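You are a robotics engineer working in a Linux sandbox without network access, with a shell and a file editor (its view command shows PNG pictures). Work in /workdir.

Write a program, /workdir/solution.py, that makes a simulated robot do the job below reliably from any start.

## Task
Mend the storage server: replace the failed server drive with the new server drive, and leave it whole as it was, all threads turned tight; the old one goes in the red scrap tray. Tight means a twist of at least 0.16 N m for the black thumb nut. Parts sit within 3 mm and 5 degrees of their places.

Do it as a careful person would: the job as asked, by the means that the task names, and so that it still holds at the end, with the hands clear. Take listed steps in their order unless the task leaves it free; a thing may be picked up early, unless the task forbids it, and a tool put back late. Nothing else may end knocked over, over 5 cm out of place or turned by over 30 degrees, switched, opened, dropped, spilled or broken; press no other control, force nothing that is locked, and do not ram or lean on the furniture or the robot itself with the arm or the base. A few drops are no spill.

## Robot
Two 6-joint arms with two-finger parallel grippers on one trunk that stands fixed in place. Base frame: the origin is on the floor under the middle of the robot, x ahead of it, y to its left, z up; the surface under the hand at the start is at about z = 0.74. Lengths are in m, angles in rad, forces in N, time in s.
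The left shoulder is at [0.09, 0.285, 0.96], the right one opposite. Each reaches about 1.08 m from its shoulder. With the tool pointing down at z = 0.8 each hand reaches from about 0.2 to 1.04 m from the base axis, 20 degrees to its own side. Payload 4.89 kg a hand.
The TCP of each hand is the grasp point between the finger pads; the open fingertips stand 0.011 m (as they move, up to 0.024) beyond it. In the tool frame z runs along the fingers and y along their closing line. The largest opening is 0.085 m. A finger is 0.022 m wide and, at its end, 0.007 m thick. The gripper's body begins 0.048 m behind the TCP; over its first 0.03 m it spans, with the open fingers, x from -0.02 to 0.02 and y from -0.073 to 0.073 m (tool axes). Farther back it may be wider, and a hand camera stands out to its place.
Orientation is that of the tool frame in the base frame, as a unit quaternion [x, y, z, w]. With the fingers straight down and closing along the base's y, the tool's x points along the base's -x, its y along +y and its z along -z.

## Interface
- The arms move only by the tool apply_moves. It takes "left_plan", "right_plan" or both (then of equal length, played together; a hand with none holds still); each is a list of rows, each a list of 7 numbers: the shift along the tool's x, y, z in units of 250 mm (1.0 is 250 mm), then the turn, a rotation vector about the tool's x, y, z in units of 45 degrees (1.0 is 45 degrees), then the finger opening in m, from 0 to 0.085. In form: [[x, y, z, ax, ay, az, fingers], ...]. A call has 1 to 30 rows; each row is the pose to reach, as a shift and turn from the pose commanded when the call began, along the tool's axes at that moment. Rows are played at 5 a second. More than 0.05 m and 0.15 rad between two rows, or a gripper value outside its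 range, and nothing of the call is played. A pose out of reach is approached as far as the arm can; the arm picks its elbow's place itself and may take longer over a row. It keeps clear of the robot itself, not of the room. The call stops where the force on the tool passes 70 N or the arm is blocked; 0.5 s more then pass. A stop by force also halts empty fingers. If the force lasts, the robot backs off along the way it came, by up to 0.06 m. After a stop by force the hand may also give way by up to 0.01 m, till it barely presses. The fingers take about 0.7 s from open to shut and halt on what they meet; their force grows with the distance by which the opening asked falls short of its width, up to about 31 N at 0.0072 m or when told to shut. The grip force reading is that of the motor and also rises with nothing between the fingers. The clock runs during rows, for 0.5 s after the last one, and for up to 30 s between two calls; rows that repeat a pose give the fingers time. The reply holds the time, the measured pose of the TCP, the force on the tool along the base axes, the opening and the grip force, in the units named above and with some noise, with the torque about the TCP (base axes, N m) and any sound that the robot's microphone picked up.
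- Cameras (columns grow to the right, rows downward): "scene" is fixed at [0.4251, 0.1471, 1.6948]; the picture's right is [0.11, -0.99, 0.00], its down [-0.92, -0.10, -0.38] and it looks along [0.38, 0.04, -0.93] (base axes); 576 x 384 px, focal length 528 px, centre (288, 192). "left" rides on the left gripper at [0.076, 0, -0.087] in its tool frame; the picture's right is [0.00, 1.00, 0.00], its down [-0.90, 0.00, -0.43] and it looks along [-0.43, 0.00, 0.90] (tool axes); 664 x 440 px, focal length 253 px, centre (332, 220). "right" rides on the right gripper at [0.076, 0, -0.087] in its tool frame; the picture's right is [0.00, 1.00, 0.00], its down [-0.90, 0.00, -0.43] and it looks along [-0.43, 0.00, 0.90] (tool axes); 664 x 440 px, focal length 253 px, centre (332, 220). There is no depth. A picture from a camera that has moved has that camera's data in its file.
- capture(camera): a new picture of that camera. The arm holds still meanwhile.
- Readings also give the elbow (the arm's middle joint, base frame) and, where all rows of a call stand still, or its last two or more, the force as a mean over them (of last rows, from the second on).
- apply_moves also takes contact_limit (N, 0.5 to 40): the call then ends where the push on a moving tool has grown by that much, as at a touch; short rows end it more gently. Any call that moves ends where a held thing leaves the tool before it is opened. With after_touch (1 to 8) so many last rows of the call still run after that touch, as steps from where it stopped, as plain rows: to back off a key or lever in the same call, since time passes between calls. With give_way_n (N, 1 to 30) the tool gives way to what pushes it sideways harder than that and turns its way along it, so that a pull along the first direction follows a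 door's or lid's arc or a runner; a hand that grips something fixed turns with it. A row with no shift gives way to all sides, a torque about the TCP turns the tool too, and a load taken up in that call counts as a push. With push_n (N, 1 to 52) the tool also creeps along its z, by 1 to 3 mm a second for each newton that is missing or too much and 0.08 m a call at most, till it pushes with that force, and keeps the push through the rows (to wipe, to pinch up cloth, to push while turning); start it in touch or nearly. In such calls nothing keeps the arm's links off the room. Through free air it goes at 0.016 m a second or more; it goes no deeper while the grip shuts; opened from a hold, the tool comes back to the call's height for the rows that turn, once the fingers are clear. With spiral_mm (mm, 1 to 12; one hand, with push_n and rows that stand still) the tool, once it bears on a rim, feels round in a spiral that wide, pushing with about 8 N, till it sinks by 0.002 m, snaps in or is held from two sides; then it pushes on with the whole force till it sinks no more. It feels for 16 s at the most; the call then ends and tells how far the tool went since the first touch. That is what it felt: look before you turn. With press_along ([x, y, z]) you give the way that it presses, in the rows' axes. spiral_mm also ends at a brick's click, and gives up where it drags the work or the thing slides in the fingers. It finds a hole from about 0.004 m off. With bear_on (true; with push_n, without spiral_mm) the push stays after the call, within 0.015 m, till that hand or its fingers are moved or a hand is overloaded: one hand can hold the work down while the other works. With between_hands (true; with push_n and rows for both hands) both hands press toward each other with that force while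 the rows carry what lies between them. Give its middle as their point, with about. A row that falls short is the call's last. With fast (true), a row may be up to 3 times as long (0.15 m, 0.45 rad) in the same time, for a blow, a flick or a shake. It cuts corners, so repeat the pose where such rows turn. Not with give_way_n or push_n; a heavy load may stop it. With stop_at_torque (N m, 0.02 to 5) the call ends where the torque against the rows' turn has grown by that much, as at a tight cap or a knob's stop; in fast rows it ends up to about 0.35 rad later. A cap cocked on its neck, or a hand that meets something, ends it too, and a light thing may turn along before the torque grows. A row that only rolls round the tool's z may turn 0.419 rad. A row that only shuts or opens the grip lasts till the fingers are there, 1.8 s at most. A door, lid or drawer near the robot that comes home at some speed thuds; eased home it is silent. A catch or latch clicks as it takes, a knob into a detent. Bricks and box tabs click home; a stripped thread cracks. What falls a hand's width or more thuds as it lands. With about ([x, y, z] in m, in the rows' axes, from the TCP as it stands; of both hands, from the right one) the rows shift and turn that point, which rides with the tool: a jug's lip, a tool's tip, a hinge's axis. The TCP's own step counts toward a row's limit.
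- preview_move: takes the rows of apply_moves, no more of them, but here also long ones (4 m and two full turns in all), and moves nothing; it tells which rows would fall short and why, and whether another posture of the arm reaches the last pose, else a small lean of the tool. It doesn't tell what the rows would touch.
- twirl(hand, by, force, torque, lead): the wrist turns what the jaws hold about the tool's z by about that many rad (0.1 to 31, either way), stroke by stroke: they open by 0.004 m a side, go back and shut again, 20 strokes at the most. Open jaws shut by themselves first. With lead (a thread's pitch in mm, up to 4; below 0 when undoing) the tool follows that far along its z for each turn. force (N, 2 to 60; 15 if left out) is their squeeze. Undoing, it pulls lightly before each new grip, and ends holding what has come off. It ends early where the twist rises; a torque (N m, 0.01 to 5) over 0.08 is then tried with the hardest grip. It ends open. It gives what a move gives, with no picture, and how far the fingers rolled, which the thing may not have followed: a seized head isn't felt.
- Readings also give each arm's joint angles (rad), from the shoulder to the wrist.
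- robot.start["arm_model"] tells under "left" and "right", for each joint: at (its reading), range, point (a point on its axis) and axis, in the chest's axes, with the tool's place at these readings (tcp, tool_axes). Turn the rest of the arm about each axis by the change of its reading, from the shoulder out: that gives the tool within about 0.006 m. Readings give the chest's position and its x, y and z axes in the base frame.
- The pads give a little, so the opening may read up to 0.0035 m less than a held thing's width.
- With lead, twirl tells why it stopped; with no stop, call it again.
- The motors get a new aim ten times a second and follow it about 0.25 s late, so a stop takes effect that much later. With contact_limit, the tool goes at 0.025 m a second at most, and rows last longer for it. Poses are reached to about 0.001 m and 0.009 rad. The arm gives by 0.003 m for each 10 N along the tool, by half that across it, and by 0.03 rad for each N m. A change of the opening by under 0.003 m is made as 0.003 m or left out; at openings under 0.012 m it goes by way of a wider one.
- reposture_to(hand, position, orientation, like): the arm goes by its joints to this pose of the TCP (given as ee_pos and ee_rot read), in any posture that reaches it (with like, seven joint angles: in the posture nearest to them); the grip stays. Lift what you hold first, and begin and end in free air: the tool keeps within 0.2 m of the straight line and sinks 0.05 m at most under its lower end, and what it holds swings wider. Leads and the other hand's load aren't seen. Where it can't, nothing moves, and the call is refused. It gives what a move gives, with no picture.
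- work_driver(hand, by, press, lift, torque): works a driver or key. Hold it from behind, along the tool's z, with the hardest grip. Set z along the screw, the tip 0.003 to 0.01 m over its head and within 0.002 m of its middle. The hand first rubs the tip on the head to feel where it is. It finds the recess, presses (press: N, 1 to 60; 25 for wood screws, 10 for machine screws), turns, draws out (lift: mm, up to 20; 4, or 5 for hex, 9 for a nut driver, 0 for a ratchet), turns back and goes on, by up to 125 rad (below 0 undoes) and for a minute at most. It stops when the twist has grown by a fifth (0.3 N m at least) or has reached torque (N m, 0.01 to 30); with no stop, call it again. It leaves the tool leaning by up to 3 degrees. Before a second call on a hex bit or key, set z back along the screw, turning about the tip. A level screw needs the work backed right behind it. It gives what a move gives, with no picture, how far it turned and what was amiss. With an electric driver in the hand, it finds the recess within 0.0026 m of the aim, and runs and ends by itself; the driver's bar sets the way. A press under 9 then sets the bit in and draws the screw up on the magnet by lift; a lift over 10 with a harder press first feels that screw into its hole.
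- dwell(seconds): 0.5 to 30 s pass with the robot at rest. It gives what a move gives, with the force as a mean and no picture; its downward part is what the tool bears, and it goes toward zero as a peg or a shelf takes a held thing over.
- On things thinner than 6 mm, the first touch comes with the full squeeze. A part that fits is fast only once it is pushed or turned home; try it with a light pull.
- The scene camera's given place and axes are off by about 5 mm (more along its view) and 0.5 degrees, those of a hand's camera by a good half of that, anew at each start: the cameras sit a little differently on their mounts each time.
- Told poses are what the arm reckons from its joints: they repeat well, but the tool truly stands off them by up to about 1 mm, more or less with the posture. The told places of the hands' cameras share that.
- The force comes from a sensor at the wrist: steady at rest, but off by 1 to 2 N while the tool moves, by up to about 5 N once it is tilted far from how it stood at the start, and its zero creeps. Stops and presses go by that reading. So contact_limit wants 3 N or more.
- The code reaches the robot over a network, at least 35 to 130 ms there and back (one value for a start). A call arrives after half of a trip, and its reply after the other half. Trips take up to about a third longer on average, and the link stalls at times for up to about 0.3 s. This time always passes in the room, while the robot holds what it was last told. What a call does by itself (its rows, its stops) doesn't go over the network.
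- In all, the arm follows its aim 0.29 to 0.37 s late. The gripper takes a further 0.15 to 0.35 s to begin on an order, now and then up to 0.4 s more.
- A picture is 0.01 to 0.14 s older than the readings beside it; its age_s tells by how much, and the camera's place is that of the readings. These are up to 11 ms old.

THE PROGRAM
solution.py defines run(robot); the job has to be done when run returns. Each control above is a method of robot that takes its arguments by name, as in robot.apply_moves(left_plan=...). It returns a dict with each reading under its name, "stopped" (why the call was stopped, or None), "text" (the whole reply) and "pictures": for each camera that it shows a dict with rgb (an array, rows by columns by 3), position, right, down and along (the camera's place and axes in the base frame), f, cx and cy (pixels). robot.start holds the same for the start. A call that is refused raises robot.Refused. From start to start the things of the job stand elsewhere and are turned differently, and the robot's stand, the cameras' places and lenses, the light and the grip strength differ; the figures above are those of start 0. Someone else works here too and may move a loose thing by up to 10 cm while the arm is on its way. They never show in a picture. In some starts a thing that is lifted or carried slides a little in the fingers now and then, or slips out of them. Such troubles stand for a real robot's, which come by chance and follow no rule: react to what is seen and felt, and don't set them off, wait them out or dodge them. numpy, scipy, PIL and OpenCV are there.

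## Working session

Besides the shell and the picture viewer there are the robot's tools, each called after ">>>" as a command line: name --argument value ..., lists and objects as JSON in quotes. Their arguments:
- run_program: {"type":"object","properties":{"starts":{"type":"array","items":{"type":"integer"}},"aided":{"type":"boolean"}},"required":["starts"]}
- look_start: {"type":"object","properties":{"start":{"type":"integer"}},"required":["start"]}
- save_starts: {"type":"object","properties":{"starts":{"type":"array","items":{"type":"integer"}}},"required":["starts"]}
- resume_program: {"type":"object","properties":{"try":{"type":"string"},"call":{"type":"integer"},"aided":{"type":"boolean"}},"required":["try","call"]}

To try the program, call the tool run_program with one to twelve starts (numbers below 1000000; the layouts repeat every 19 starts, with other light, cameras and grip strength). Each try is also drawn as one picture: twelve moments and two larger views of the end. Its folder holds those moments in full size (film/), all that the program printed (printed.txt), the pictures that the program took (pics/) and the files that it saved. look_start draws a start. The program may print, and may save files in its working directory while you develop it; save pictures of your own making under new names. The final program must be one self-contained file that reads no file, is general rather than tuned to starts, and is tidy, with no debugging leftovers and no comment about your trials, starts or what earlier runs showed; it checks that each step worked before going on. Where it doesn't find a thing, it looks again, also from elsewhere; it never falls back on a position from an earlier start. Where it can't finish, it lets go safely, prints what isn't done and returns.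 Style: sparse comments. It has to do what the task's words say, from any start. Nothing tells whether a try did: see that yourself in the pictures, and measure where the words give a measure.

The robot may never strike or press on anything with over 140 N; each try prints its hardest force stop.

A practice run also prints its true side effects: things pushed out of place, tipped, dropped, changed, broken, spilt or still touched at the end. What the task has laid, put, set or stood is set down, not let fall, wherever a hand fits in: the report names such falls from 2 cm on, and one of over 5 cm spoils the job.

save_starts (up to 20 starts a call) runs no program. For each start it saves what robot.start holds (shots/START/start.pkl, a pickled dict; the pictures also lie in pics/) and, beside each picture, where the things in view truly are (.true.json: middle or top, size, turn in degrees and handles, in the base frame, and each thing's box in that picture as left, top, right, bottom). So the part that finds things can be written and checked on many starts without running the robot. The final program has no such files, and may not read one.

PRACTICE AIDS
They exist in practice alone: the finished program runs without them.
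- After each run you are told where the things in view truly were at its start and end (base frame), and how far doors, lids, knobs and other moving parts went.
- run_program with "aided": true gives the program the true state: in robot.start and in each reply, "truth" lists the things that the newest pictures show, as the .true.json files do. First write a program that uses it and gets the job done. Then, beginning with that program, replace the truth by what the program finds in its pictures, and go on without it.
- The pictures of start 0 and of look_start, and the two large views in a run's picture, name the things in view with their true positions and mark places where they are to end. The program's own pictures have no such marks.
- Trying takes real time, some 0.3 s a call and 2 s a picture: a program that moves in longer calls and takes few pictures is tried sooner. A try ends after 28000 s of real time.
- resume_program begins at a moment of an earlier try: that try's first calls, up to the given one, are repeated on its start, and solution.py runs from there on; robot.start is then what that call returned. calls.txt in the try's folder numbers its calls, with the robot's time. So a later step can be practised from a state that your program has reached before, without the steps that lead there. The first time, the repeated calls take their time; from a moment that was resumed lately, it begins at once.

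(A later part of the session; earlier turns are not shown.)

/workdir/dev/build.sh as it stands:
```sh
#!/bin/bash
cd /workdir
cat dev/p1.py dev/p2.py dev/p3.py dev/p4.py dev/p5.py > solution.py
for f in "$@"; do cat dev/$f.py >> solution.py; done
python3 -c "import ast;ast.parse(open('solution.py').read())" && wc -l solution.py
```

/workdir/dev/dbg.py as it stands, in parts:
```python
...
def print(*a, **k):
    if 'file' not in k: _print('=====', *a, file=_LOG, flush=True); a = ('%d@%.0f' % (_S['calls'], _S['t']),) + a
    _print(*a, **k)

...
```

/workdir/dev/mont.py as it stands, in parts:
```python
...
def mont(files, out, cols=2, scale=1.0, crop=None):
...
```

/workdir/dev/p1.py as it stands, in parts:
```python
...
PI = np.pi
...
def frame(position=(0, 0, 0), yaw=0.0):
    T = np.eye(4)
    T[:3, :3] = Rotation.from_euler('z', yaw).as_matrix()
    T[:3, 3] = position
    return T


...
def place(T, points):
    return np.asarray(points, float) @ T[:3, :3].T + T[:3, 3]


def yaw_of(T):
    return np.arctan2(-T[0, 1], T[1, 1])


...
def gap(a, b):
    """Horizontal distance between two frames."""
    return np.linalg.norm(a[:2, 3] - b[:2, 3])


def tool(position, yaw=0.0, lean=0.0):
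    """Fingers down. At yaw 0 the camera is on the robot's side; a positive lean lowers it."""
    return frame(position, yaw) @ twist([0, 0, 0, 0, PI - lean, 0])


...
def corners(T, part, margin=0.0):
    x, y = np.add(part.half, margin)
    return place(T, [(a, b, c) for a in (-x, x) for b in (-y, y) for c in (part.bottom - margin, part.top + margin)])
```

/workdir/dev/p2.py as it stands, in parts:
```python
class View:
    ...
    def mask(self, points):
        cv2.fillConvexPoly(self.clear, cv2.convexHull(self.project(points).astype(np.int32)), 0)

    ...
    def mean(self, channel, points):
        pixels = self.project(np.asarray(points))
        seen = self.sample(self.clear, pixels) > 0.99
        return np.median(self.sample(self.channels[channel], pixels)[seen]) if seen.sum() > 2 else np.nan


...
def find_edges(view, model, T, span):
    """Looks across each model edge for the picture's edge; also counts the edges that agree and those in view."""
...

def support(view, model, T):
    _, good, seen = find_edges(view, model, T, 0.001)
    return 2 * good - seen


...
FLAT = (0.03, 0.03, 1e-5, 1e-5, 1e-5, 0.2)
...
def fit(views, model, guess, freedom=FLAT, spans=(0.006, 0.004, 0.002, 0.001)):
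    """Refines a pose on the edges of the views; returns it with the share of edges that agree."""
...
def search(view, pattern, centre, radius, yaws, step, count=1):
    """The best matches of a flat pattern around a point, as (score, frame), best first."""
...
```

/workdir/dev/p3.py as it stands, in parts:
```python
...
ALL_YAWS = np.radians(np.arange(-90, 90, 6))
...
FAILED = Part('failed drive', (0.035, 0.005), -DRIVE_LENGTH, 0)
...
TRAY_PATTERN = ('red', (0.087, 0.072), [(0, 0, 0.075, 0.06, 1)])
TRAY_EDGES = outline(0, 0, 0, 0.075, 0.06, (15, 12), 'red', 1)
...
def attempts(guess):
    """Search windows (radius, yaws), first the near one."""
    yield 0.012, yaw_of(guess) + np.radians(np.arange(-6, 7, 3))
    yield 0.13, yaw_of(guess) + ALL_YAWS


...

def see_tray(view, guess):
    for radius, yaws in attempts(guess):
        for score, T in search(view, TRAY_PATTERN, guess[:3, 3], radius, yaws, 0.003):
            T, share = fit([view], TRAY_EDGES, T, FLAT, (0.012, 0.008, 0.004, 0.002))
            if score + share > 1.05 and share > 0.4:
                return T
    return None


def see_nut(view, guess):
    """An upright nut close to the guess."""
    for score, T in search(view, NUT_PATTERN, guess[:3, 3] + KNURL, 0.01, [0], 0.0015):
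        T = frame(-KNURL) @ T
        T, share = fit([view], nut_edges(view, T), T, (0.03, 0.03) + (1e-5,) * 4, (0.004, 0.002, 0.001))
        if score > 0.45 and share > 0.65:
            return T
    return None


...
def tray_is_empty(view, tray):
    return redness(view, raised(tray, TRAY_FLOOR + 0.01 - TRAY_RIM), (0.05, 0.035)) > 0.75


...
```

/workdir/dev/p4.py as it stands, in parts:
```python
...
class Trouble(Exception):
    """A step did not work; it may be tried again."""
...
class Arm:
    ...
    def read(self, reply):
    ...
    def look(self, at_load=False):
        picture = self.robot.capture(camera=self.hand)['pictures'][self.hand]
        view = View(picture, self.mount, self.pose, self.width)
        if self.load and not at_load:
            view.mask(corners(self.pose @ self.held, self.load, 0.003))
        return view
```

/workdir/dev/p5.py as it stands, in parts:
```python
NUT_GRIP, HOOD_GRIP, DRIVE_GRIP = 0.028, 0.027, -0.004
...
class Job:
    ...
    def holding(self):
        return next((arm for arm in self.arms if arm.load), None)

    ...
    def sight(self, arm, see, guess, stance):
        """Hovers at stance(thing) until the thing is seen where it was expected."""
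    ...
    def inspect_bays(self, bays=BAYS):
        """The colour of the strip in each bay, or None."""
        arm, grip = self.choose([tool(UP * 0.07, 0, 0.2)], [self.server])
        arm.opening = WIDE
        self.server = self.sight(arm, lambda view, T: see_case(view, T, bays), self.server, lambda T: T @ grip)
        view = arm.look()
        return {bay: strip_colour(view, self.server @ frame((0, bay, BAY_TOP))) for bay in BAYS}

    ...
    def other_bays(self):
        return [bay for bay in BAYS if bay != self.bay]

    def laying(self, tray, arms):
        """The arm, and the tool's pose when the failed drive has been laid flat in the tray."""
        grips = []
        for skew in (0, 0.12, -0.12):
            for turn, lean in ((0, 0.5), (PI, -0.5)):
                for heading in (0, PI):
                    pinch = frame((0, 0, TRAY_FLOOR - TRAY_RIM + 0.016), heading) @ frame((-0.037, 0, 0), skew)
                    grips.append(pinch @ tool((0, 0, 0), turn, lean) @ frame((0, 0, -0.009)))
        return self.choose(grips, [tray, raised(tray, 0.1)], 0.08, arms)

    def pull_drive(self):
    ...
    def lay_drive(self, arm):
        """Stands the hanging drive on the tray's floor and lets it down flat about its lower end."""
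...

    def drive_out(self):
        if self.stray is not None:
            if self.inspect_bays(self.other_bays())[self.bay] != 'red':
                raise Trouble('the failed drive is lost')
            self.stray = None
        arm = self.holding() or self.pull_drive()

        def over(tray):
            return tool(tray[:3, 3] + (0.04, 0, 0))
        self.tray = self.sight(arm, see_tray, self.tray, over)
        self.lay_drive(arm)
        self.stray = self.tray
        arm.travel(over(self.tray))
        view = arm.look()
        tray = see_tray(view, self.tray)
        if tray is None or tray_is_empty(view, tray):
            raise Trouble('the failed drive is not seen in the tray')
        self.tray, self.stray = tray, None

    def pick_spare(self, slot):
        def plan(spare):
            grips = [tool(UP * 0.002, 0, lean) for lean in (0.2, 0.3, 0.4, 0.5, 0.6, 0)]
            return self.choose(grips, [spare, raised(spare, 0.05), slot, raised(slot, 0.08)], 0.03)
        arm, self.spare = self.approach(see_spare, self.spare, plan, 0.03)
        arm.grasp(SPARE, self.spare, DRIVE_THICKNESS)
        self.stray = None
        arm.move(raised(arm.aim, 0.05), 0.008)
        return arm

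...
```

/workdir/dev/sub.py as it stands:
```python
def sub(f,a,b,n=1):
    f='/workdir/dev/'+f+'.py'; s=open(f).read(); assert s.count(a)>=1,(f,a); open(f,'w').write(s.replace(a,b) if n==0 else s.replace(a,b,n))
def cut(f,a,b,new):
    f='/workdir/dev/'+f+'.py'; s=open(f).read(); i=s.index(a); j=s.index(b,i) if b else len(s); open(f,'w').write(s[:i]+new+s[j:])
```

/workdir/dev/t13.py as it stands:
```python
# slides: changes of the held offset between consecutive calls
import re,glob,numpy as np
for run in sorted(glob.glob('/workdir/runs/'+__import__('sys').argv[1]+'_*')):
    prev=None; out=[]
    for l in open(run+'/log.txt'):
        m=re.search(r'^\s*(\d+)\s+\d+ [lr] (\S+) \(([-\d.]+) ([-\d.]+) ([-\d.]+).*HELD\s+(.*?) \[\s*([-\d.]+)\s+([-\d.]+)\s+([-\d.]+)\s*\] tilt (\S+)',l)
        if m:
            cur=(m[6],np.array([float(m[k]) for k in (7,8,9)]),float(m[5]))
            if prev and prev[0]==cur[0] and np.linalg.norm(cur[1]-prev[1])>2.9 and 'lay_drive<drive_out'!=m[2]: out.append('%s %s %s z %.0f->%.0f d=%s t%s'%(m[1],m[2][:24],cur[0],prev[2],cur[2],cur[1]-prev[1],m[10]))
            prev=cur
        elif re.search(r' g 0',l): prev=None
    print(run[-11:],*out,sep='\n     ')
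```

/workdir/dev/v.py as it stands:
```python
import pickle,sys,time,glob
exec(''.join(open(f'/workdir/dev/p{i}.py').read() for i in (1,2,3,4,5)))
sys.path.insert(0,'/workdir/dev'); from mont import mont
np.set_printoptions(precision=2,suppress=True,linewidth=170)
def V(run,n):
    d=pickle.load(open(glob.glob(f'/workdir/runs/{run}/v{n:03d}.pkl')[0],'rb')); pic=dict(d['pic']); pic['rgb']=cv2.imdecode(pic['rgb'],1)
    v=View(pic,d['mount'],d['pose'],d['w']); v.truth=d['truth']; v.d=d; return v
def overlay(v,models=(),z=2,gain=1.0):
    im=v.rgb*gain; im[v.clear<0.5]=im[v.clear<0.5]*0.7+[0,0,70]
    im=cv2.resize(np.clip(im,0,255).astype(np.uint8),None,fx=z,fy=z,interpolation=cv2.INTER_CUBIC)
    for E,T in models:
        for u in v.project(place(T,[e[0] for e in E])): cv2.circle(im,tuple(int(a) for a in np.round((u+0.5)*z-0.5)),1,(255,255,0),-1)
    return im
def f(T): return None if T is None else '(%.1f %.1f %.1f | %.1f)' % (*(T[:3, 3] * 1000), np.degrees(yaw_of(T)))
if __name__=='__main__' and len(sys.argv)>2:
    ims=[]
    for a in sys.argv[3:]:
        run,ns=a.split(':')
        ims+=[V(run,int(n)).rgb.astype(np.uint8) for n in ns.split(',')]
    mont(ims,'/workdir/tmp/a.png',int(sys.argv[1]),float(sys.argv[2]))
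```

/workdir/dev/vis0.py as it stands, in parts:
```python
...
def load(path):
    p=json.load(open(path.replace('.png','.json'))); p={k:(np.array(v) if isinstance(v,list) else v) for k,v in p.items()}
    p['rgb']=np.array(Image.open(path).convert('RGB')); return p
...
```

```bash
cd /workdir && cat > /tmp/t2.py <<'EOF'
exec(open('/workdir/dev/v.py').read().split("if __name__")[0])
ims=[]
for run,n in (('021_start39',28),('019_start29',26),('021_start45',26),('021_start40',26)):
    v=V(run,n)
    tr=[t for t in v.truth if 'scrap' in t['name'] and 'centre' in t]
    T0=frame((*tr[0]['centre'][:2],0.768),np.radians(tr[0]['yaw']+90))
    ims.append(overlay(v,[(TRAY_EDGES,T0)],z=1))
mont(ims,'/workdir/tmp/a.png',2,1.0)
EOF
python3 /tmp/t2.py
```

```text
(no output)
```

View /workdir/tmp/a.png

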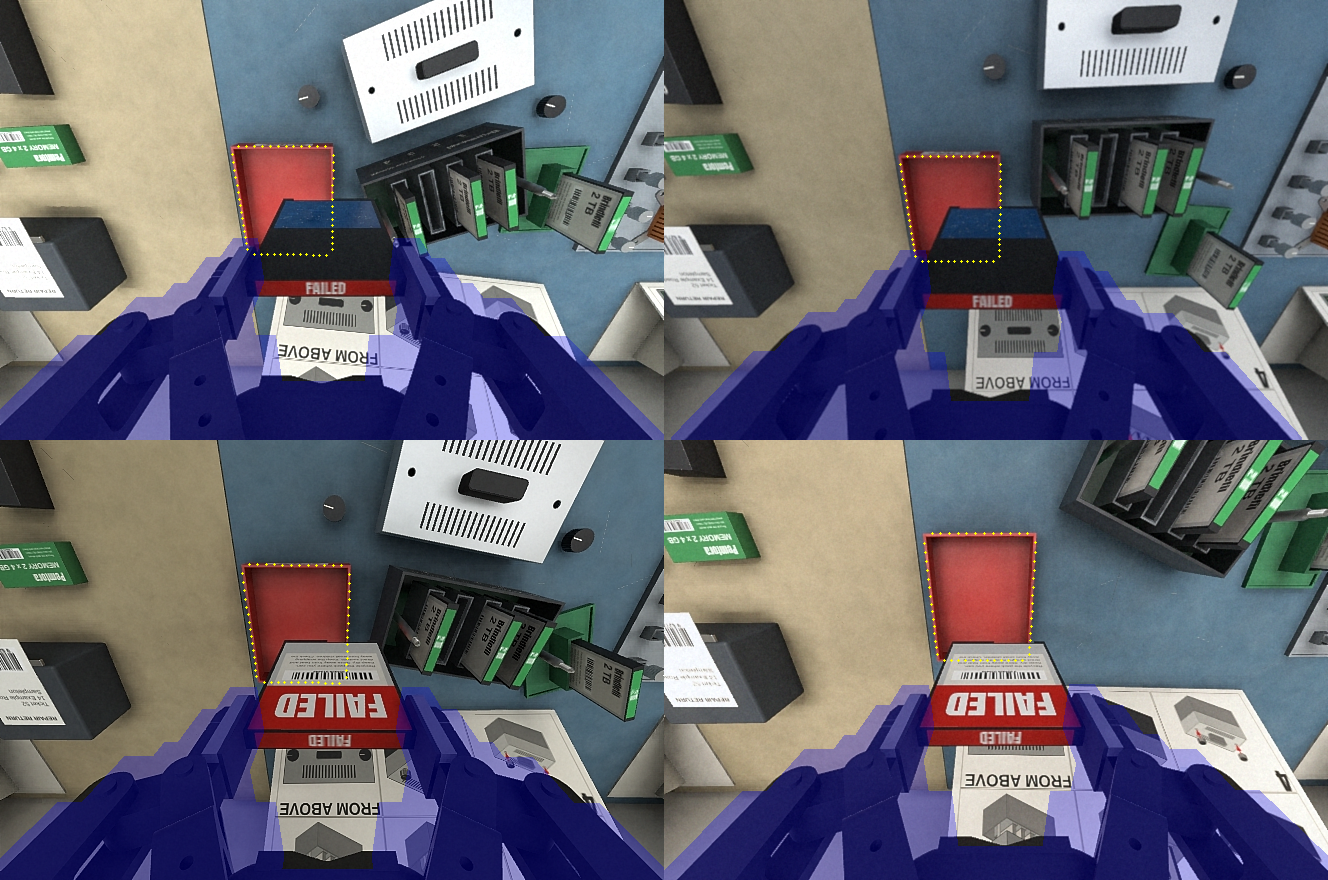

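```bash
cd /workdir/dev && cat > /tmp/e.py <<'EOF'
from sub import *
cut('p3','def see_tray(view, guess):','def see_nut(','''def see_tray(view, guess):
    """The tray by its rim, whatever lies in it."""
    starts = [guess] + [T for radius, yaws in attempts(guess)
                        for _, T in search(view, TRAY_PATTERN, guess[:3, 3], radius, yaws, 0.003, 3)]
    fits = [fit([view], TRAY_EDGES, T, FLAT, (0.012, 0.008, 0.004, 0.002)) for T in starts]
    T, share = max(fits, key=lambda m: support(view, TRAY_EDGES, m[0], 0.002))
    return T if share > 0.55 else None


''')
sub('p2','''def support(view, model, T):
    _, good, seen = find_edges(view, model, T, 0.001)''','''def support(view, model, T, span=0.001):
    _, good, seen = find_edges(view, model, T, span)''')
EOF
PYTHONPATH=. python3 /tmp/e.py; cd ..; cat > /tmp/t.py <<'EOF'
exec(open('/workdir/dev/v.py').read().split("if __name__")[0])
cases=pickle.load(open('/tmp/cases.pkl','rb'))
rng=np.random.default_rng(0)
bad=0;tot=0;t0=time.time()
for run,n,res in cases:
    v=V(run,n)
    tr=[t for t in v.truth if 'scrap' in t['name'] and 'centre' in t]
    if not tr: continue
    if v.d['w']<0.075:
        v.mask(corners(v.d['pose']@np.linalg.inv(tool((0,0,DRIVE_GRIP),PI/2)),FAILED,0.003))
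    T0=frame((*tr[0]['centre'][:2],0.768),np.radians(tr[0]['yaw']+90))
    out=[]
    for s,a in ((0.003,0.03),(0.015,0.1),(0.05,0.3),(0.05,0.3)):
        g=T0@frame((*np.clip(rng.normal(0,s,2),-.075,.075),0),rng.normal(0,a))
        T=see_tray(v,g); tot+=1
        if T is None or gap(T,T0)>0.003: bad+=1; print(run,n,s,f(T),f(T0),f(g))
print(bad,tot,time.time()-t0)
EOF
python3 /tmp/t.py; grep -l "slipped" runs/*/log.txt runs/*/printed.txt 2>/dev/null
```

```text
015_start0 25 0.05 (774.7 -88.0 768.0 | 90.2) (790.0 -73.0 768.0 | -0.0) (857.3 -33.9 768.0 | 4.5)
015_start0 25 0.05 (774.7 -88.0 768.0 | 90.2) (790.0 -73.0 768.0 | -0.0) (774.3 -0.1 768.0 | 33.7)
015_start0 26 0.05 (774.7 -88.1 768.0 | 90.3) (790.0 -73.0 768.0 | -0.0) (725.6 -53.2 768.0 | 7.4)
015_start6 24 0.05 (774.5 -87.5 768.0 | -89.4) (790.0 -73.0 768.0 | -0.0) (718.9 -60.1 768.0 | -9.8)
015_start6 25 0.05 (774.2 -87.7 768.0 | 90.5) (790.0 -73.0 768.0 | -0.0) (715.0 -11.6 768.0 | 5.8)
017_start1 24 0.05 None (840.0 -123.0 768.0 | -0.0) (870.7 -130.6 768.0 | -25.3)
017_start10 24 0.05 (784.0 54.8 768.0 | 91.8) (840.0 -123.0 768.0 | -0.0) (816.2 -53.6 768.0 | 6.0)
017_start2 24 0.05 (773.7 -88.4 768.0 | -89.8) (790.0 -73.0 768.0 | -0.0) (865.0 -20.9 768.0 | -13.4)
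018_start1 26 0.05 None (840.0 -123.0 768.0 | -0.0) (792.1 -94.9 768.0 | -5.0)
018_start2 26 0.05 (774.0 -88.3 768.0 | 90.1) (790.0 -73.0 768.0 | -0.0) (744.0 -39.2 768.0 | 6.0)
019_start25 26 0.05 (774.7 -87.6 768.0 | 90.2) (790.0 -73.0 768.0 | -0.0) (843.0 -34.5 768.0 | 34.4)
019_start26 52 0.05 (839.3 107.5 768.0 | 80.2) (840.0 -73.0 768.0 | -0.0) (787.5 -15.7 768.0 | 18.4)
019_start29 26 0.05 None (840.0 -123.0 768.0 | -0.0) (880.6 -133.2 768.0 | -27.1)
021_start39 28 0.05 None (840.0 -123.0 768.0 | -0.0) (888.8 -140.8 768.0 | 12.9)
021_start40 26 0.05 (774.9 -87.8 768.0 | -89.9) (790.0 -73.0 768.0 | -0.0) (740.0 -7.8 768.0 | 2.6)
021_start45 26 0.05 (838.3 106.7 768.0 | 80.1) (840.0 -73.0 768.0 | -0.0) (766.9 -30.5 768.0 | 31.8)
021_start45 28 0.05 None (844.0 -73.0 768.0 | -0.0) (905.0 -47.5 768.0 | -33.0)
17 304 38.12866830825806
runs/015_start8/log.txt
runs/020_start35/log.txt
runs/020_start37/log.txt
runs/015_start8/printed.txt
runs/020_start35/printed.txt
runs/020_start37/printed.txt
```

```bash
cd /workdir/dev && cat > /tmp/e.py <<'EOF'
from sub import *
cut('p3','def see_tray(view, guess):','def see_nut(','''def see_tray(view, guess):
    """The tray by its rim, whatever lies in it."""
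    starts = [guess]
    for yaws in np.array_split(yaw_of(guess) + ALL_YAWS, 5):
        starts += [T for _, T in search(view, TRAY_PATTERN, guess[:3, 3], 0.13, yaws, 0.003, 3)]
    rim = [0.96 * e[0] for e in TRAY_EDGES]
    fits = [fit([view], TRAY_EDGES, T, FLAT, (0.012, 0.008, 0.004, 0.002)) for T in starts]
    trays = [T for T, share in fits if share > 0.55 and view.mean('red', place(T, rim)) > 20]
    return max(trays, key=lambda T: support(view, TRAY_EDGES, T, 0.002), default=None)


''')
EOF
PYTHONPATH=. python3 /tmp/e.py; cd ..; python3 /tmp/t.py; cat runs/015_start8/printed.txt | head; grep -n "slipped" -B12 runs/015_start8/log.txt | cut -c1-220 | head -40
```

```text
019_start29 26 0.003 (833.3 -123.8 768.0 | -0.3) (840.0 -123.0 768.0 | -0.0) (839.7 -118.7 768.0 | 1.1)
021_start39 28 0.003 (835.5 -123.2 768.0 | 0.1) (840.0 -123.0 768.0 | -0.0) (839.7 -118.7 768.0 | -0.9)
2 304 94.61121892929077
134@669 putting on the hood: the left arm fell short
145@692 putting on the hood: it slipped out of the fingers
218@1144 tightening a nut: the nut is tight too early
Traceback (most recent call last):
  File "solution.py", line 1089, in run
    if not job.attempt(name, step, robot.Refused):
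184- 136  675 l move<travel<park (447.4 468.0 1100.1 | 0.5) ln 0 F [ 0.2 -0.1  0.3] w 19.6 g 0
185- 137  679 r move<travel<sight (696.3 -40.5 929.8 | -85.5) ln 0 F [0.2 0.1 0.2] w 40.0 g 0
186- 138  679    LOOK v032 storage_server(829 -40 804|5) hood(697 -41 774|5) nut(746 99 749|9) nut(757 -171 749|35) failed_drive(883 -222 749|264 tilt 90)
187- 138  679       see_hood (696.8 -40.3 787.7 | 4.6) 
188- 139  684 r move<lower<approach (697.2 -40.3 850.0 | -85.5) ln 0 F [-0.3  0.3  0. ] w 40.0 g 0
189- 140  685 r move<approach<hood_on (697.3 -40.3 850.0 | -85.5) ln 0 F [-0.3  0.5  0. ] w 40.0 g 0
190- 141  685    LOOK v033 storage_server(829 -40 804|5) hood(697 -41 774|5) nut(746 99 749|9) nut(757 -171 749|35) failed_drive(883 -222 749|264 tilt 90)
191- 141  685       see_hood (697.2 -40.6 787.6 | 4.5) 
192- 142  687 r move<approach<hood_on (697.3 -40.3 850.0 | -85.5) ln 0 F [-0.1  0.4  0.1] w 40.0 g 0
193- 143  689 r move<lower<approach (697.3 -40.2 815.0 | -85.5) ln 0 F [-0.7  0.1  0.7] w 40.0 g 0
194- 144  691 r jaws<grasp<hood_on (697.2 -40.2 815.1 | -85.5) ln 0 F [-0.7  0.1  0.9] w 15.9 g 38
195- 145  692 r move<rise<travel (697.9 -40.8 914.1 | -85.5) ln -0 F [-1.  -0.1 -0.9] w 0.0 g 29 stopped in row 5 (right hand): the held thing left the tool; the commanded pose is now the measured one
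196:===== putting on the hood: it slipped out of the fingers
```

```bash
cd /workdir && cat > /tmp/t.py <<'EOF'
import pickle,glob,os,re
for d in sorted(glob.glob('runs/021_*')+glob.glob('runs/019_*')):
    L=open(d+'/log.txt').read()
    m=re.search(r'step 11.*?LOOK v(\d+)',L,re.S)
    if not m: continue
    tr=pickle.load(open(d+'/v%s.pkl'%m.group(1),'rb'))['truth']
    tr0=pickle.load(open(d+'/v001.pkl','rb'))['truth']+pickle.load(open(d+'/v002.pkl','rb'))['truth']
    print(os.path.basename(d), int(d.split('start')[1])%19,[(t['name'][:6],t['yaw'],round(t['centre'][2],4)) for t in tr if 'centre' in t and 'drive' in t['name'] and 'holder' not in t['name']], [t['yaw'] for t in tr0 if t['name']=='new server drive' and 'centre' in t][:1])
EOF
python3 /tmp/t.py
```

```text
019_start19 0 [('server', -95.0, 0.8), ('server', -95.0, 0.8), ('server', -95.0, 0.8), ('server', -95.0, 0.8), ('failed', 174.0, 0.749)] []
019_start22 3 [('server', -82.0, 0.8), ('server', -82.0, 0.8), ('server', -82.0, 0.8), ('server', -82.0, 0.8), ('failed', 172.0, 0.749)] []
019_start24 5 [('server', -73.0, 0.8), ('server', -73.0, 0.8), ('server', -73.0, 0.8), ('server', -73.0, 0.8), ('failed', 176.0, 0.749)] []
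019_start25 6 [('server', -91.0, 0.8), ('server', -91.0, 0.8), ('server', -91.0, 0.8), ('server', -91.0, 0.8), ('failed', 173.0, 0.749)] []
019_start27 8 [('server', -85.0, 0.8), ('server', -85.0, 0.8), ('server', -86.0, 0.8), ('server', -85.0, 0.8), ('failed', 172.0, 0.749)] []
019_start28 9 [('server', -86.0, 0.8), ('server', -86.0, 0.8), ('server', -86.0, 0.8), ('server', -86.0, 0.8), ('failed', 173.0, 0.749)] []
019_start29 10 [('server', -88.0, 0.8), ('server', -88.0, 0.8), ('server', -88.0, 0.8), ('server', -88.0, 0.8), ('failed', 174.0, 0.749)] []
019_start32 13 [('server', -89.0, 0.8), ('server', -89.0, 0.8), ('server', -90.0, 0.8), ('server', -89.0, 0.8), ('failed', 172.0, 0.749)] []
021_start38 0 [('server', -95.0, 0.8), ('server', -95.0, 0.8), ('server', -95.0, 0.8), ('server', -95.0, 0.8), ('failed', 174.0, 0.749)] []
021_start39 1 [('server', -70.0, 0.8), ('server', -70.0, 0.8), ('server', -70.0, 0.8), ('server', -70.0, 0.8), ('failed', 174.0, 0.749)] []
021_start40 2 [('server', -113.0, 0.8), ('server', -113.0, 0.8), ('server', -114.0, 0.8), ('server', -113.0, 0.8), ('failed', 8.0, 0.749)] []
021_start42 4 [('server', -123.0, 0.8), ('server', -123.0, 0.8), ('server', -122.0, 0.8), ('server', -123.0, 0.8), ('failed', 7.0, 0.749)] []
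021_start45 7 [('server', -100.0, 0.8), ('server', -100.0, 0.8), ('server', -100.0, 0.8), ('server', -100.0, 0.8), ('failed', 6.0, 0.749)] []
021_start50 12 [('server', -118.0, 0.8), ('server', -118.0, 0.8), ('server', -118.0, 0.8), ('server', -118.0, 0.8), ('failed', 81.0, 0.749)] []
021_start52 14 [('server', -63.0, 0.8), ('server', -63.0, 0.8), ('server', -63.0, 0.8), ('server', -63.0, 0.8), ('failed', 173.0, 0.749)] []
021_start53 15 [('server', -95.0, 0.8), ('server', -95.0, 0.8), ('server', -95.0, 0.8), ('server', -95.0, 0.8), ('failed', 170.0, 0.749)] []
021_start54 16 [('server', -94.0, 0.8), ('server', -94.0, 0.8), ('server', -94.0, 0.8), ('server', -94.0, 0.8), ('failed', 171.0, 0.749)] []
021_start55 17 [('server', -105.0, 0.8), ('server', -105.0, 0.8), ('server', -105.0, 0.8), ('server', -105.0, 0.8), ('failed', 6.0, 0.749)] []
021_start56 18 [('server', -32.0, 0.8), ('server', -32.0, 0.8), ('server', -32.0, 0.8), ('server', -32.0, 0.8), ('failed', 6.0, 0.749)] []
```

```bash
cd /workdir && ls shots | head -30; ls shots/1 shots/1/pics; python3 - <<'EOF'
import json,glob,os
for s in range(19):
    fs=glob.glob(f'/workdir/shots/{s}/**/*scene*.true.json',recursive=True)
    if not fs: print(s,'none'); continue
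    tr=json.load(open(fs[0]))
    tr=tr if isinstance(tr,list) else tr.get('things',tr)
    out=[]
    for t in tr:
        if 'centre' in t and t['name'] in ('storage server','new server drive','red scrap tray') or ('centre' in t and 'holder' in t['name']) or ('centre' in t and 'new' in t['name']):
            out.append('%s (%.2f %.2f) %d'%(t['name'][:9],*t['centre'][:2],t['yaw']))
    print(s,' | '.join(out))
EOF
```

```text
0
1
10
11
12
13
14
15
16
17
18
2
3
4
5
6
7
8
9
shots/1:
pics
start.pkl

shots/1/pics:
000_left.json
000_left.png
000_left.true.json
000_right.json
000_right.png
000_right.true.json
000_scene.json
000_scene.png
000_scene.true.json
0 storage s (0.83 0.12) -95
1 storage s (0.82 0.06) -70
2 storage s (0.68 0.11) -113 | drive hol (0.72 0.30) -90 | red scrap (0.79 -0.07) -90
3 storage s (0.66 0.01) -82 | red scrap (0.69 -0.17) -90
4 storage s (0.57 0.06) -123 | red scrap (0.69 -0.12) -90
5 storage s (0.79 0.00) -73 | drive hol (0.81 0.17) -92
6 storage s (0.85 0.12) -91 | drive hol (0.67 0.19) -68
7 storage s (0.83 0.11) -100 | red scrap (0.84 -0.07) -90
8 storage s (0.83 -0.04) -85 | drive hol (0.85 0.12) -86
9 storage s (0.82 -0.04) -86
10 storage s (0.78 0.06) -88
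11 storage s (0.69 0.10) -100 | red scrap (0.74 -0.07) -90
12 storage s (0.55 -0.07) -117
13 storage s (0.72 0.07) -89
14 storage s (0.65 -0.09) -63 | red scrap (0.69 -0.27) -90
15 storage s (0.69 -0.03) -95 | red scrap (0.84 -0.22) -90
16 storage s (0.75 -0.05) -94 | drive hol (0.58 0.05) -59
17 storage s (0.74 0.01) -105 | red scrap (0.74 -0.17) -90 | drive hol (0.58 0.16) -63
18 storage s (0.69 0.05) -32
```

```bash
cd /workdir && python3 - <<'EOF'
import pickle,glob,os
seen={}
for d in sorted(glob.glob('runs/0[12][0-9]_*')):
    s=int(d.split('start')[1])%19
    if s in seen or not os.path.exists(d+'/v002.pkl'): continue
    tr=pickle.load(open(d+'/v001.pkl','rb'))['truth']+pickle.load(open(d+'/v002.pkl','rb'))['truth']
    o={}
    for t in tr:
        if 'centre' in t:
            k=t['name']
            if k=='server drive' and abs(t['centre'][2]-0.794)<0.002: k='spare'
            if k in('spare','storage server','red scrap tray'): o[k]='%s (%.2f %.2f) %d'%(k[:7],*t['centre'][:2],t['yaw'])
    seen[s]=' | '.join(o[k] for k in sorted(o))
for s in sorted(seen): print(s,seen[s])
EOF
python3 dev/v.py 2 1 021_start56:31,32,36,37
```

```text
0 spare (0.63 0.18) -101 | storage (0.83 0.12) -95
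1 spare (0.83 0.22) -87 | storage (0.82 0.06) -70
2 spare (0.72 0.30) -90 | storage (0.68 0.11) -113
3 red scr (0.69 -0.17) -90 | spare (0.66 0.16) -93 | storage (0.66 0.01) -82
4 red scr (0.69 -0.12) -90 | spare (0.55 0.23) -93 | storage (0.57 0.06) -123
5 spare (0.81 0.17) -92 | storage (0.79 0.00) -73
6 spare (0.67 0.19) -68 | storage (0.85 0.12) -91
7 spare (0.88 0.28) -70 | storage (0.83 0.11) -100
8 spare (0.85 0.12) -86 | storage (0.83 -0.04) -85
9 spare (0.95 0.15) -88 | storage (0.82 -0.04) -86
10 spare (0.90 0.22) -94 | storage (0.78 0.06) -88
11 red scr (0.74 -0.07) -90 | spare (0.73 0.27) -99 | storage (0.69 0.10) -100
12 red scr (0.73 -0.17) -16 | spare (0.74 0.11) -105 | storage (0.55 -0.07) -117
13 red scr (0.74 -0.12) -90 | spare (0.74 0.21) -88 | storage (0.72 0.07) -89
14 spare (0.62 0.08) -94 | storage (0.65 -0.09) -63
15 spare (0.81 0.14) -84 | storage (0.69 -0.03) -95
16 spare (0.58 0.05) -59 | storage (0.75 -0.05) -94
17 red scr (0.74 -0.17) -90 | spare (0.58 0.16) -63 | storage (0.74 0.01) -105
18 red scr (0.74 -0.12) -90 | spare (0.61 0.23) -92 | storage (0.69 0.05) -32
```

View /workdir/tmp/a.png

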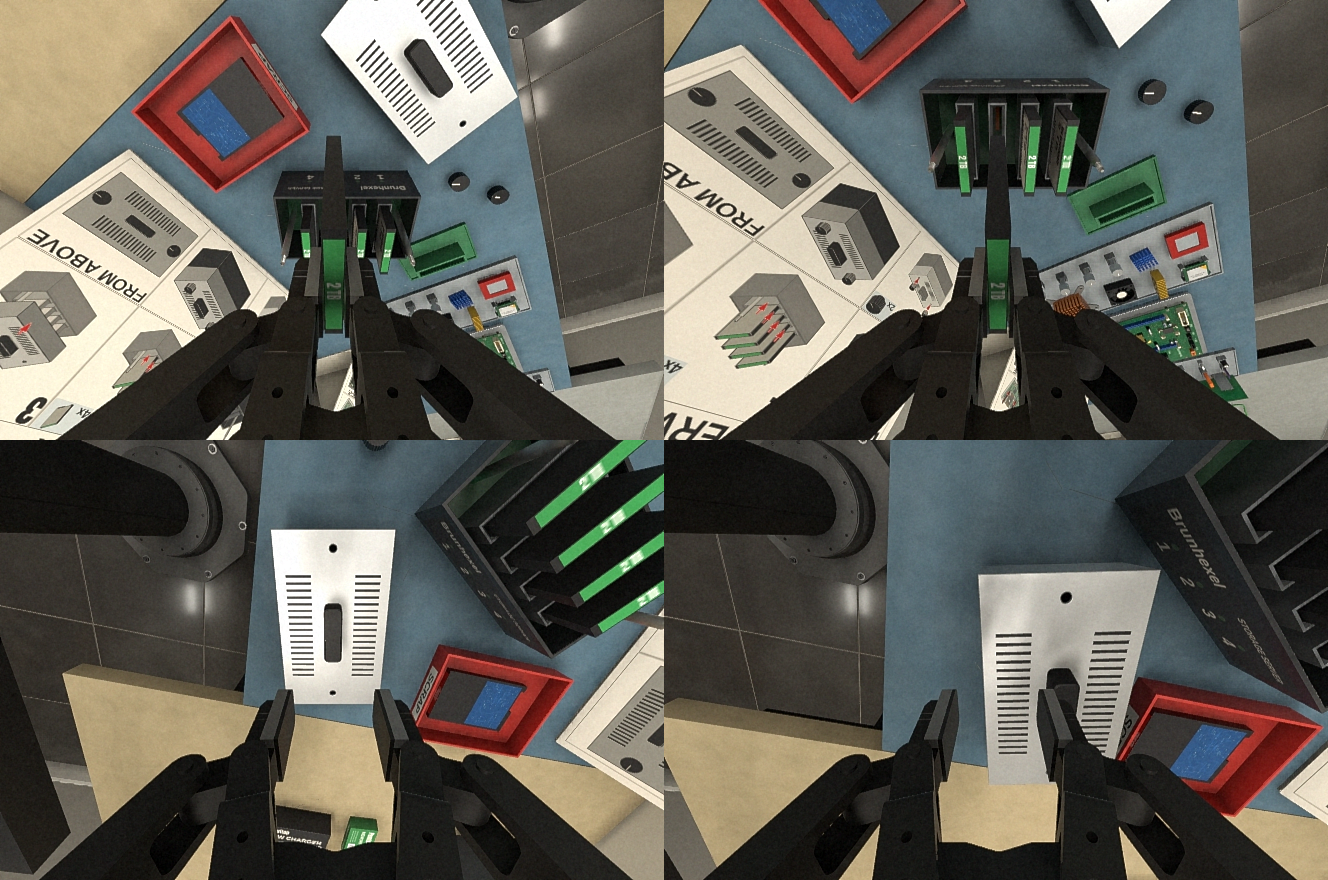

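```bash
cd /workdir && sed -n 195,206p runs/015_start8/log.txt | cut -c1-250; python3 dev/t13.py 021 | head -40; python3 dev/t13.py 019 | head -30; cat dev/x.py | head -60; cat dev/resume.py
```

```text
 145  692 r move<rise<travel (697.9 -40.8 914.1 | -85.5) ln -0 F [-1.  -0.1 -0.9] w 0.0 g 29 stopped in row 5 (right hand): the held thing left the tool; the commanded pose is now the measured one
===== putting on the hood: it slipped out of the fingers
 146  694 r jaws<back_off<attempt (697.7 -40.6 914.3 | -85.5) ln -0 F [-1.  -0.1 -1. ] w 14.9 g 0
 147  696 r move<rise<back_off (697.4 -40.8 929.9 | -85.5) ln -0 F [-0.7  0.5  0. ] w 14.9 g 0
 148  697 r move<travel<sight (697.4 -40.8 929.8 | -85.5) ln -0 F [-0.6  0.4  0. ] w 40.0 g 0
 149  697    LOOK v034 storage_server(829 -40 804|5) hood(708 -38 774|13) nut(746 99 749|9) nut(757 -171 749|35) failed_drive(883 -222 749|264 tilt 90)
 149  697       see_hood (707.0 -38.1 787.6 | 13.4) 
 150  699 r move<travel<sight (707.6 -37.8 930.0 | -76.4) ln -0 F [-0.5  0.7 -0.6] w 40.0 g 0
 151  699    LOOK v035 storage_server(829 -40 804|5) hood(708 -38 774|13) nut(746 99 749|9) nut(757 -171 749|35) failed_drive(883 -222 749|264 tilt 90)
 151  699       see_hood (707.5 -37.9 787.6 | 13.5) 
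 152  704 r move<lower<approach (707.6 -37.9 849.4 | -76.4) ln -0 F [-0.5  0.4  0. ] w 40.0 g 0
 153  705 r move<approach<hood_on (707.6 -37.9 849.6 | -76.4) ln -0 F [-0.5  0.5  0. ] w 40.0 g 0
021_start38
     108 lay_drive<drive_out<logg drive z 830->770 d=[ 27.   0. -16.] t82
021_start39
     114 lay_drive<drive_out<logg drive z 830->770 d=[-26.   0. -15.] t82
021_start40
     105 lay_drive<drive_out<logg drive z 831->769 d=[-27.   0. -16.] t83
021_start42
     99 move<travel<sight drive z 982->982 d=[-1.  1.  3.] t0
     106 lay_drive<drive_out<logg drive z 833->769 d=[-29.   0. -17.] t84
021_start45
     105 lay_drive<drive_out<logg drive z 831->770 d=[-28.  -1. -15.] t82
021_start49
     106 lay_drive<drive_out<logg drive z 828->767 d=[-25.  -1. -15.] t83
021_start50
     106 lay_drive<drive_out<logg drive z 830->768 d=[-25.   0. -16.] t83
021_start52
     107 lay_drive<drive_out<logg drive z 830->769 d=[-26.  -0. -15.] t82
     150 move<pick_hood<hood_on hood z 814->835 d=[0. 0. 7.] t0
021_start53
     109 lay_drive<drive_out<logg drive z 831->769 d=[ 27.   1. -15.] t83
021_start54
     107 lay_drive<drive_out<logg drive z 830->770 d=[ 26.   0. -15.] t82
021_start55
     109 lay_drive<drive_out<logg drive z 829->768 d=[-26.  -1. -15.] t82
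021_start56
     108 lay_drive<drive_out<logg drive z 831->770 d=[ 27.   0. -15.] t82
019_start19
     107 lay_drive<drive_out<atte drive z 829->769 d=[ 26.   0. -15.] t83
019_start22
     107 lay_drive<drive_out<atte drive z 830->769 d=[-26.   0. -14.] t82
019_start23
     105 lay_drive<drive_out<atte drive z 831->770 d=[-26.   0. -15.] t83
019_start24
     109 lay_drive<drive_out<atte drive z 830->768 d=[-26.  -1. -16.] t83
019_start25
     106 lay_drive<drive_out<atte drive z 830->769 d=[ 26.   1. -15.] t82
019_start26
     184 lay_drive<drive_out<atte drive z 829->768 d=[-25.  -0. -15.] t84
019_start27
     63 move<travel<set_down b nut z 930->930 d=[ 1.  0. -3.] t1
     83 move<travel<set_down hood z 961->960 d=[0. 0. 7.] t0
     101 move<pull_drive<drive_ou drive z 858->923 d=[ 0. -0.  3.] t0
     109 lay_drive<drive_out<atte drive z 833->770 d=[-28.  -0. -17.] t82
019_start28
     82 move<rise<travel hood z 904->962 d=[0. 1. 7.] t0
     109 lay_drive<drive_out<atte drive z 830->769 d=[-26.   0. -15.] t82
     217 move<rise<travel b nut z 767->930 d=[0. 0. 5.] t2
019_start29
     107 lay_drive<drive_out<atte drive z 830->769 d=[-25.  -1. -14.] t82
019_start30
     104 lay_drive<drive_out<atte drive z 830->769 d=[-26.  -0. -15.] t83
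019_start31
     106 lay_drive<drive_out<atte drive z 830->768 d=[-27.   1. -16.] t83
019_start32
     106 lay_drive<drive_out<atte drive z 830->770 d=[-26.  -1. -15.] t83

def run(robot):
    rng = np.random.default_rng(int(robot.start['pictures']['scene']['rgb'].sum()))
    job = Job(robot)
    for s in job.steps()[:5]:
        if not job.attempt(*s): return
    stud = STUDS[0]
    for k in range(6):
        job.back_off()
        arm = job.pick_nut(stud)
        here = arm.aim[:3, 3].copy(); top = place(job.server, (0, stud, 0))
        mode = 'abc'[k % 3]
        lean = rng.choice([0, 0.5, -0.7]); yaw = rng.uniform(-1, 1)
        if mode == 'a':
            arm.rise(); arm.move(tool(here + UP * 0.16, yaw, lean)); arm.move(tool(here + UP * rng.uniform(0.05, 0.14), yaw, lean))
        else:
            p = top + (here - top) * (rng.uniform(0, 0.15) if mode == 'b' else rng.uniform(0.2, 0.8))
            arm.travel(tool((p[0], p[1], SAFE), yaw, lean))
        job.stray = arm.pose @ arm.held
        print('drop', mode, _f(job.stray), lean)
        arm.jaws(AJAR)
        ok = job.attempt('recover', partial(job.recover_nut, stud), 2)
        print('recovered', ok)
        if not ok: break
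    job.attempt('drawing back', job.withdraw)
import sys,pickle,zlib,base64,subprocess
run,step=sys.argv[1],int(sys.argv[2])
calls,st=pickle.load(open(f'/workdir/runs/{run}/state{step}.pkl','rb'))
open('/workdir/dev/state.py','w').write("\n_S.update({'from': %d, 'calls': %d, 'state': %r})\n"%(step,calls-2,base64.b64encode(zlib.compress(pickle.dumps(st)))))
subprocess.run(['/workdir/dev/build.sh','dbg','state']+sys.argv[3:]); print('call',calls)
```

```bash
cd /workdir/dev && cat > /tmp/e.py <<'EOF'
from sub import *
cut('p5','    def drive_out(self):','    def pick_spare(','''    def sight_tray(self, arm):
        self.tray = self.sight(arm, see_tray, self.tray, lambda T: tool(T[:3, 3] + (0.04, 0, 0)))

    def is_scrapped(self, arm):
        self.sight_tray(arm)
        return not tray_is_empty(arm.look(), self.tray)

    def drive_out(self):
        if self.stray is not None and not self.holding():
            if self.is_scrapped(self.laying(self.tray)[0]):
                self.stray = None
                return
            if self.inspect_bays(self.other_bays())[self.bay] != 'red':
                raise Trouble('the failed drive is lost')
        arm = self.holding() or self.pull_drive()
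        self.sight_tray(arm)
        self.lay_drive(arm)
        self.stray = self.tray
        if not self.is_scrapped(arm):
            raise Trouble('the failed drive is not seen in the tray')
        self.stray = None

''')
sub('p5','def laying(self, tray, arms):','def laying(self, tray, arms=None):')
EOF
PYTHONPATH=. python3 /tmp/e.py; cd ..; dev/build.sh dbg
```

```text
1580 solution.py
```

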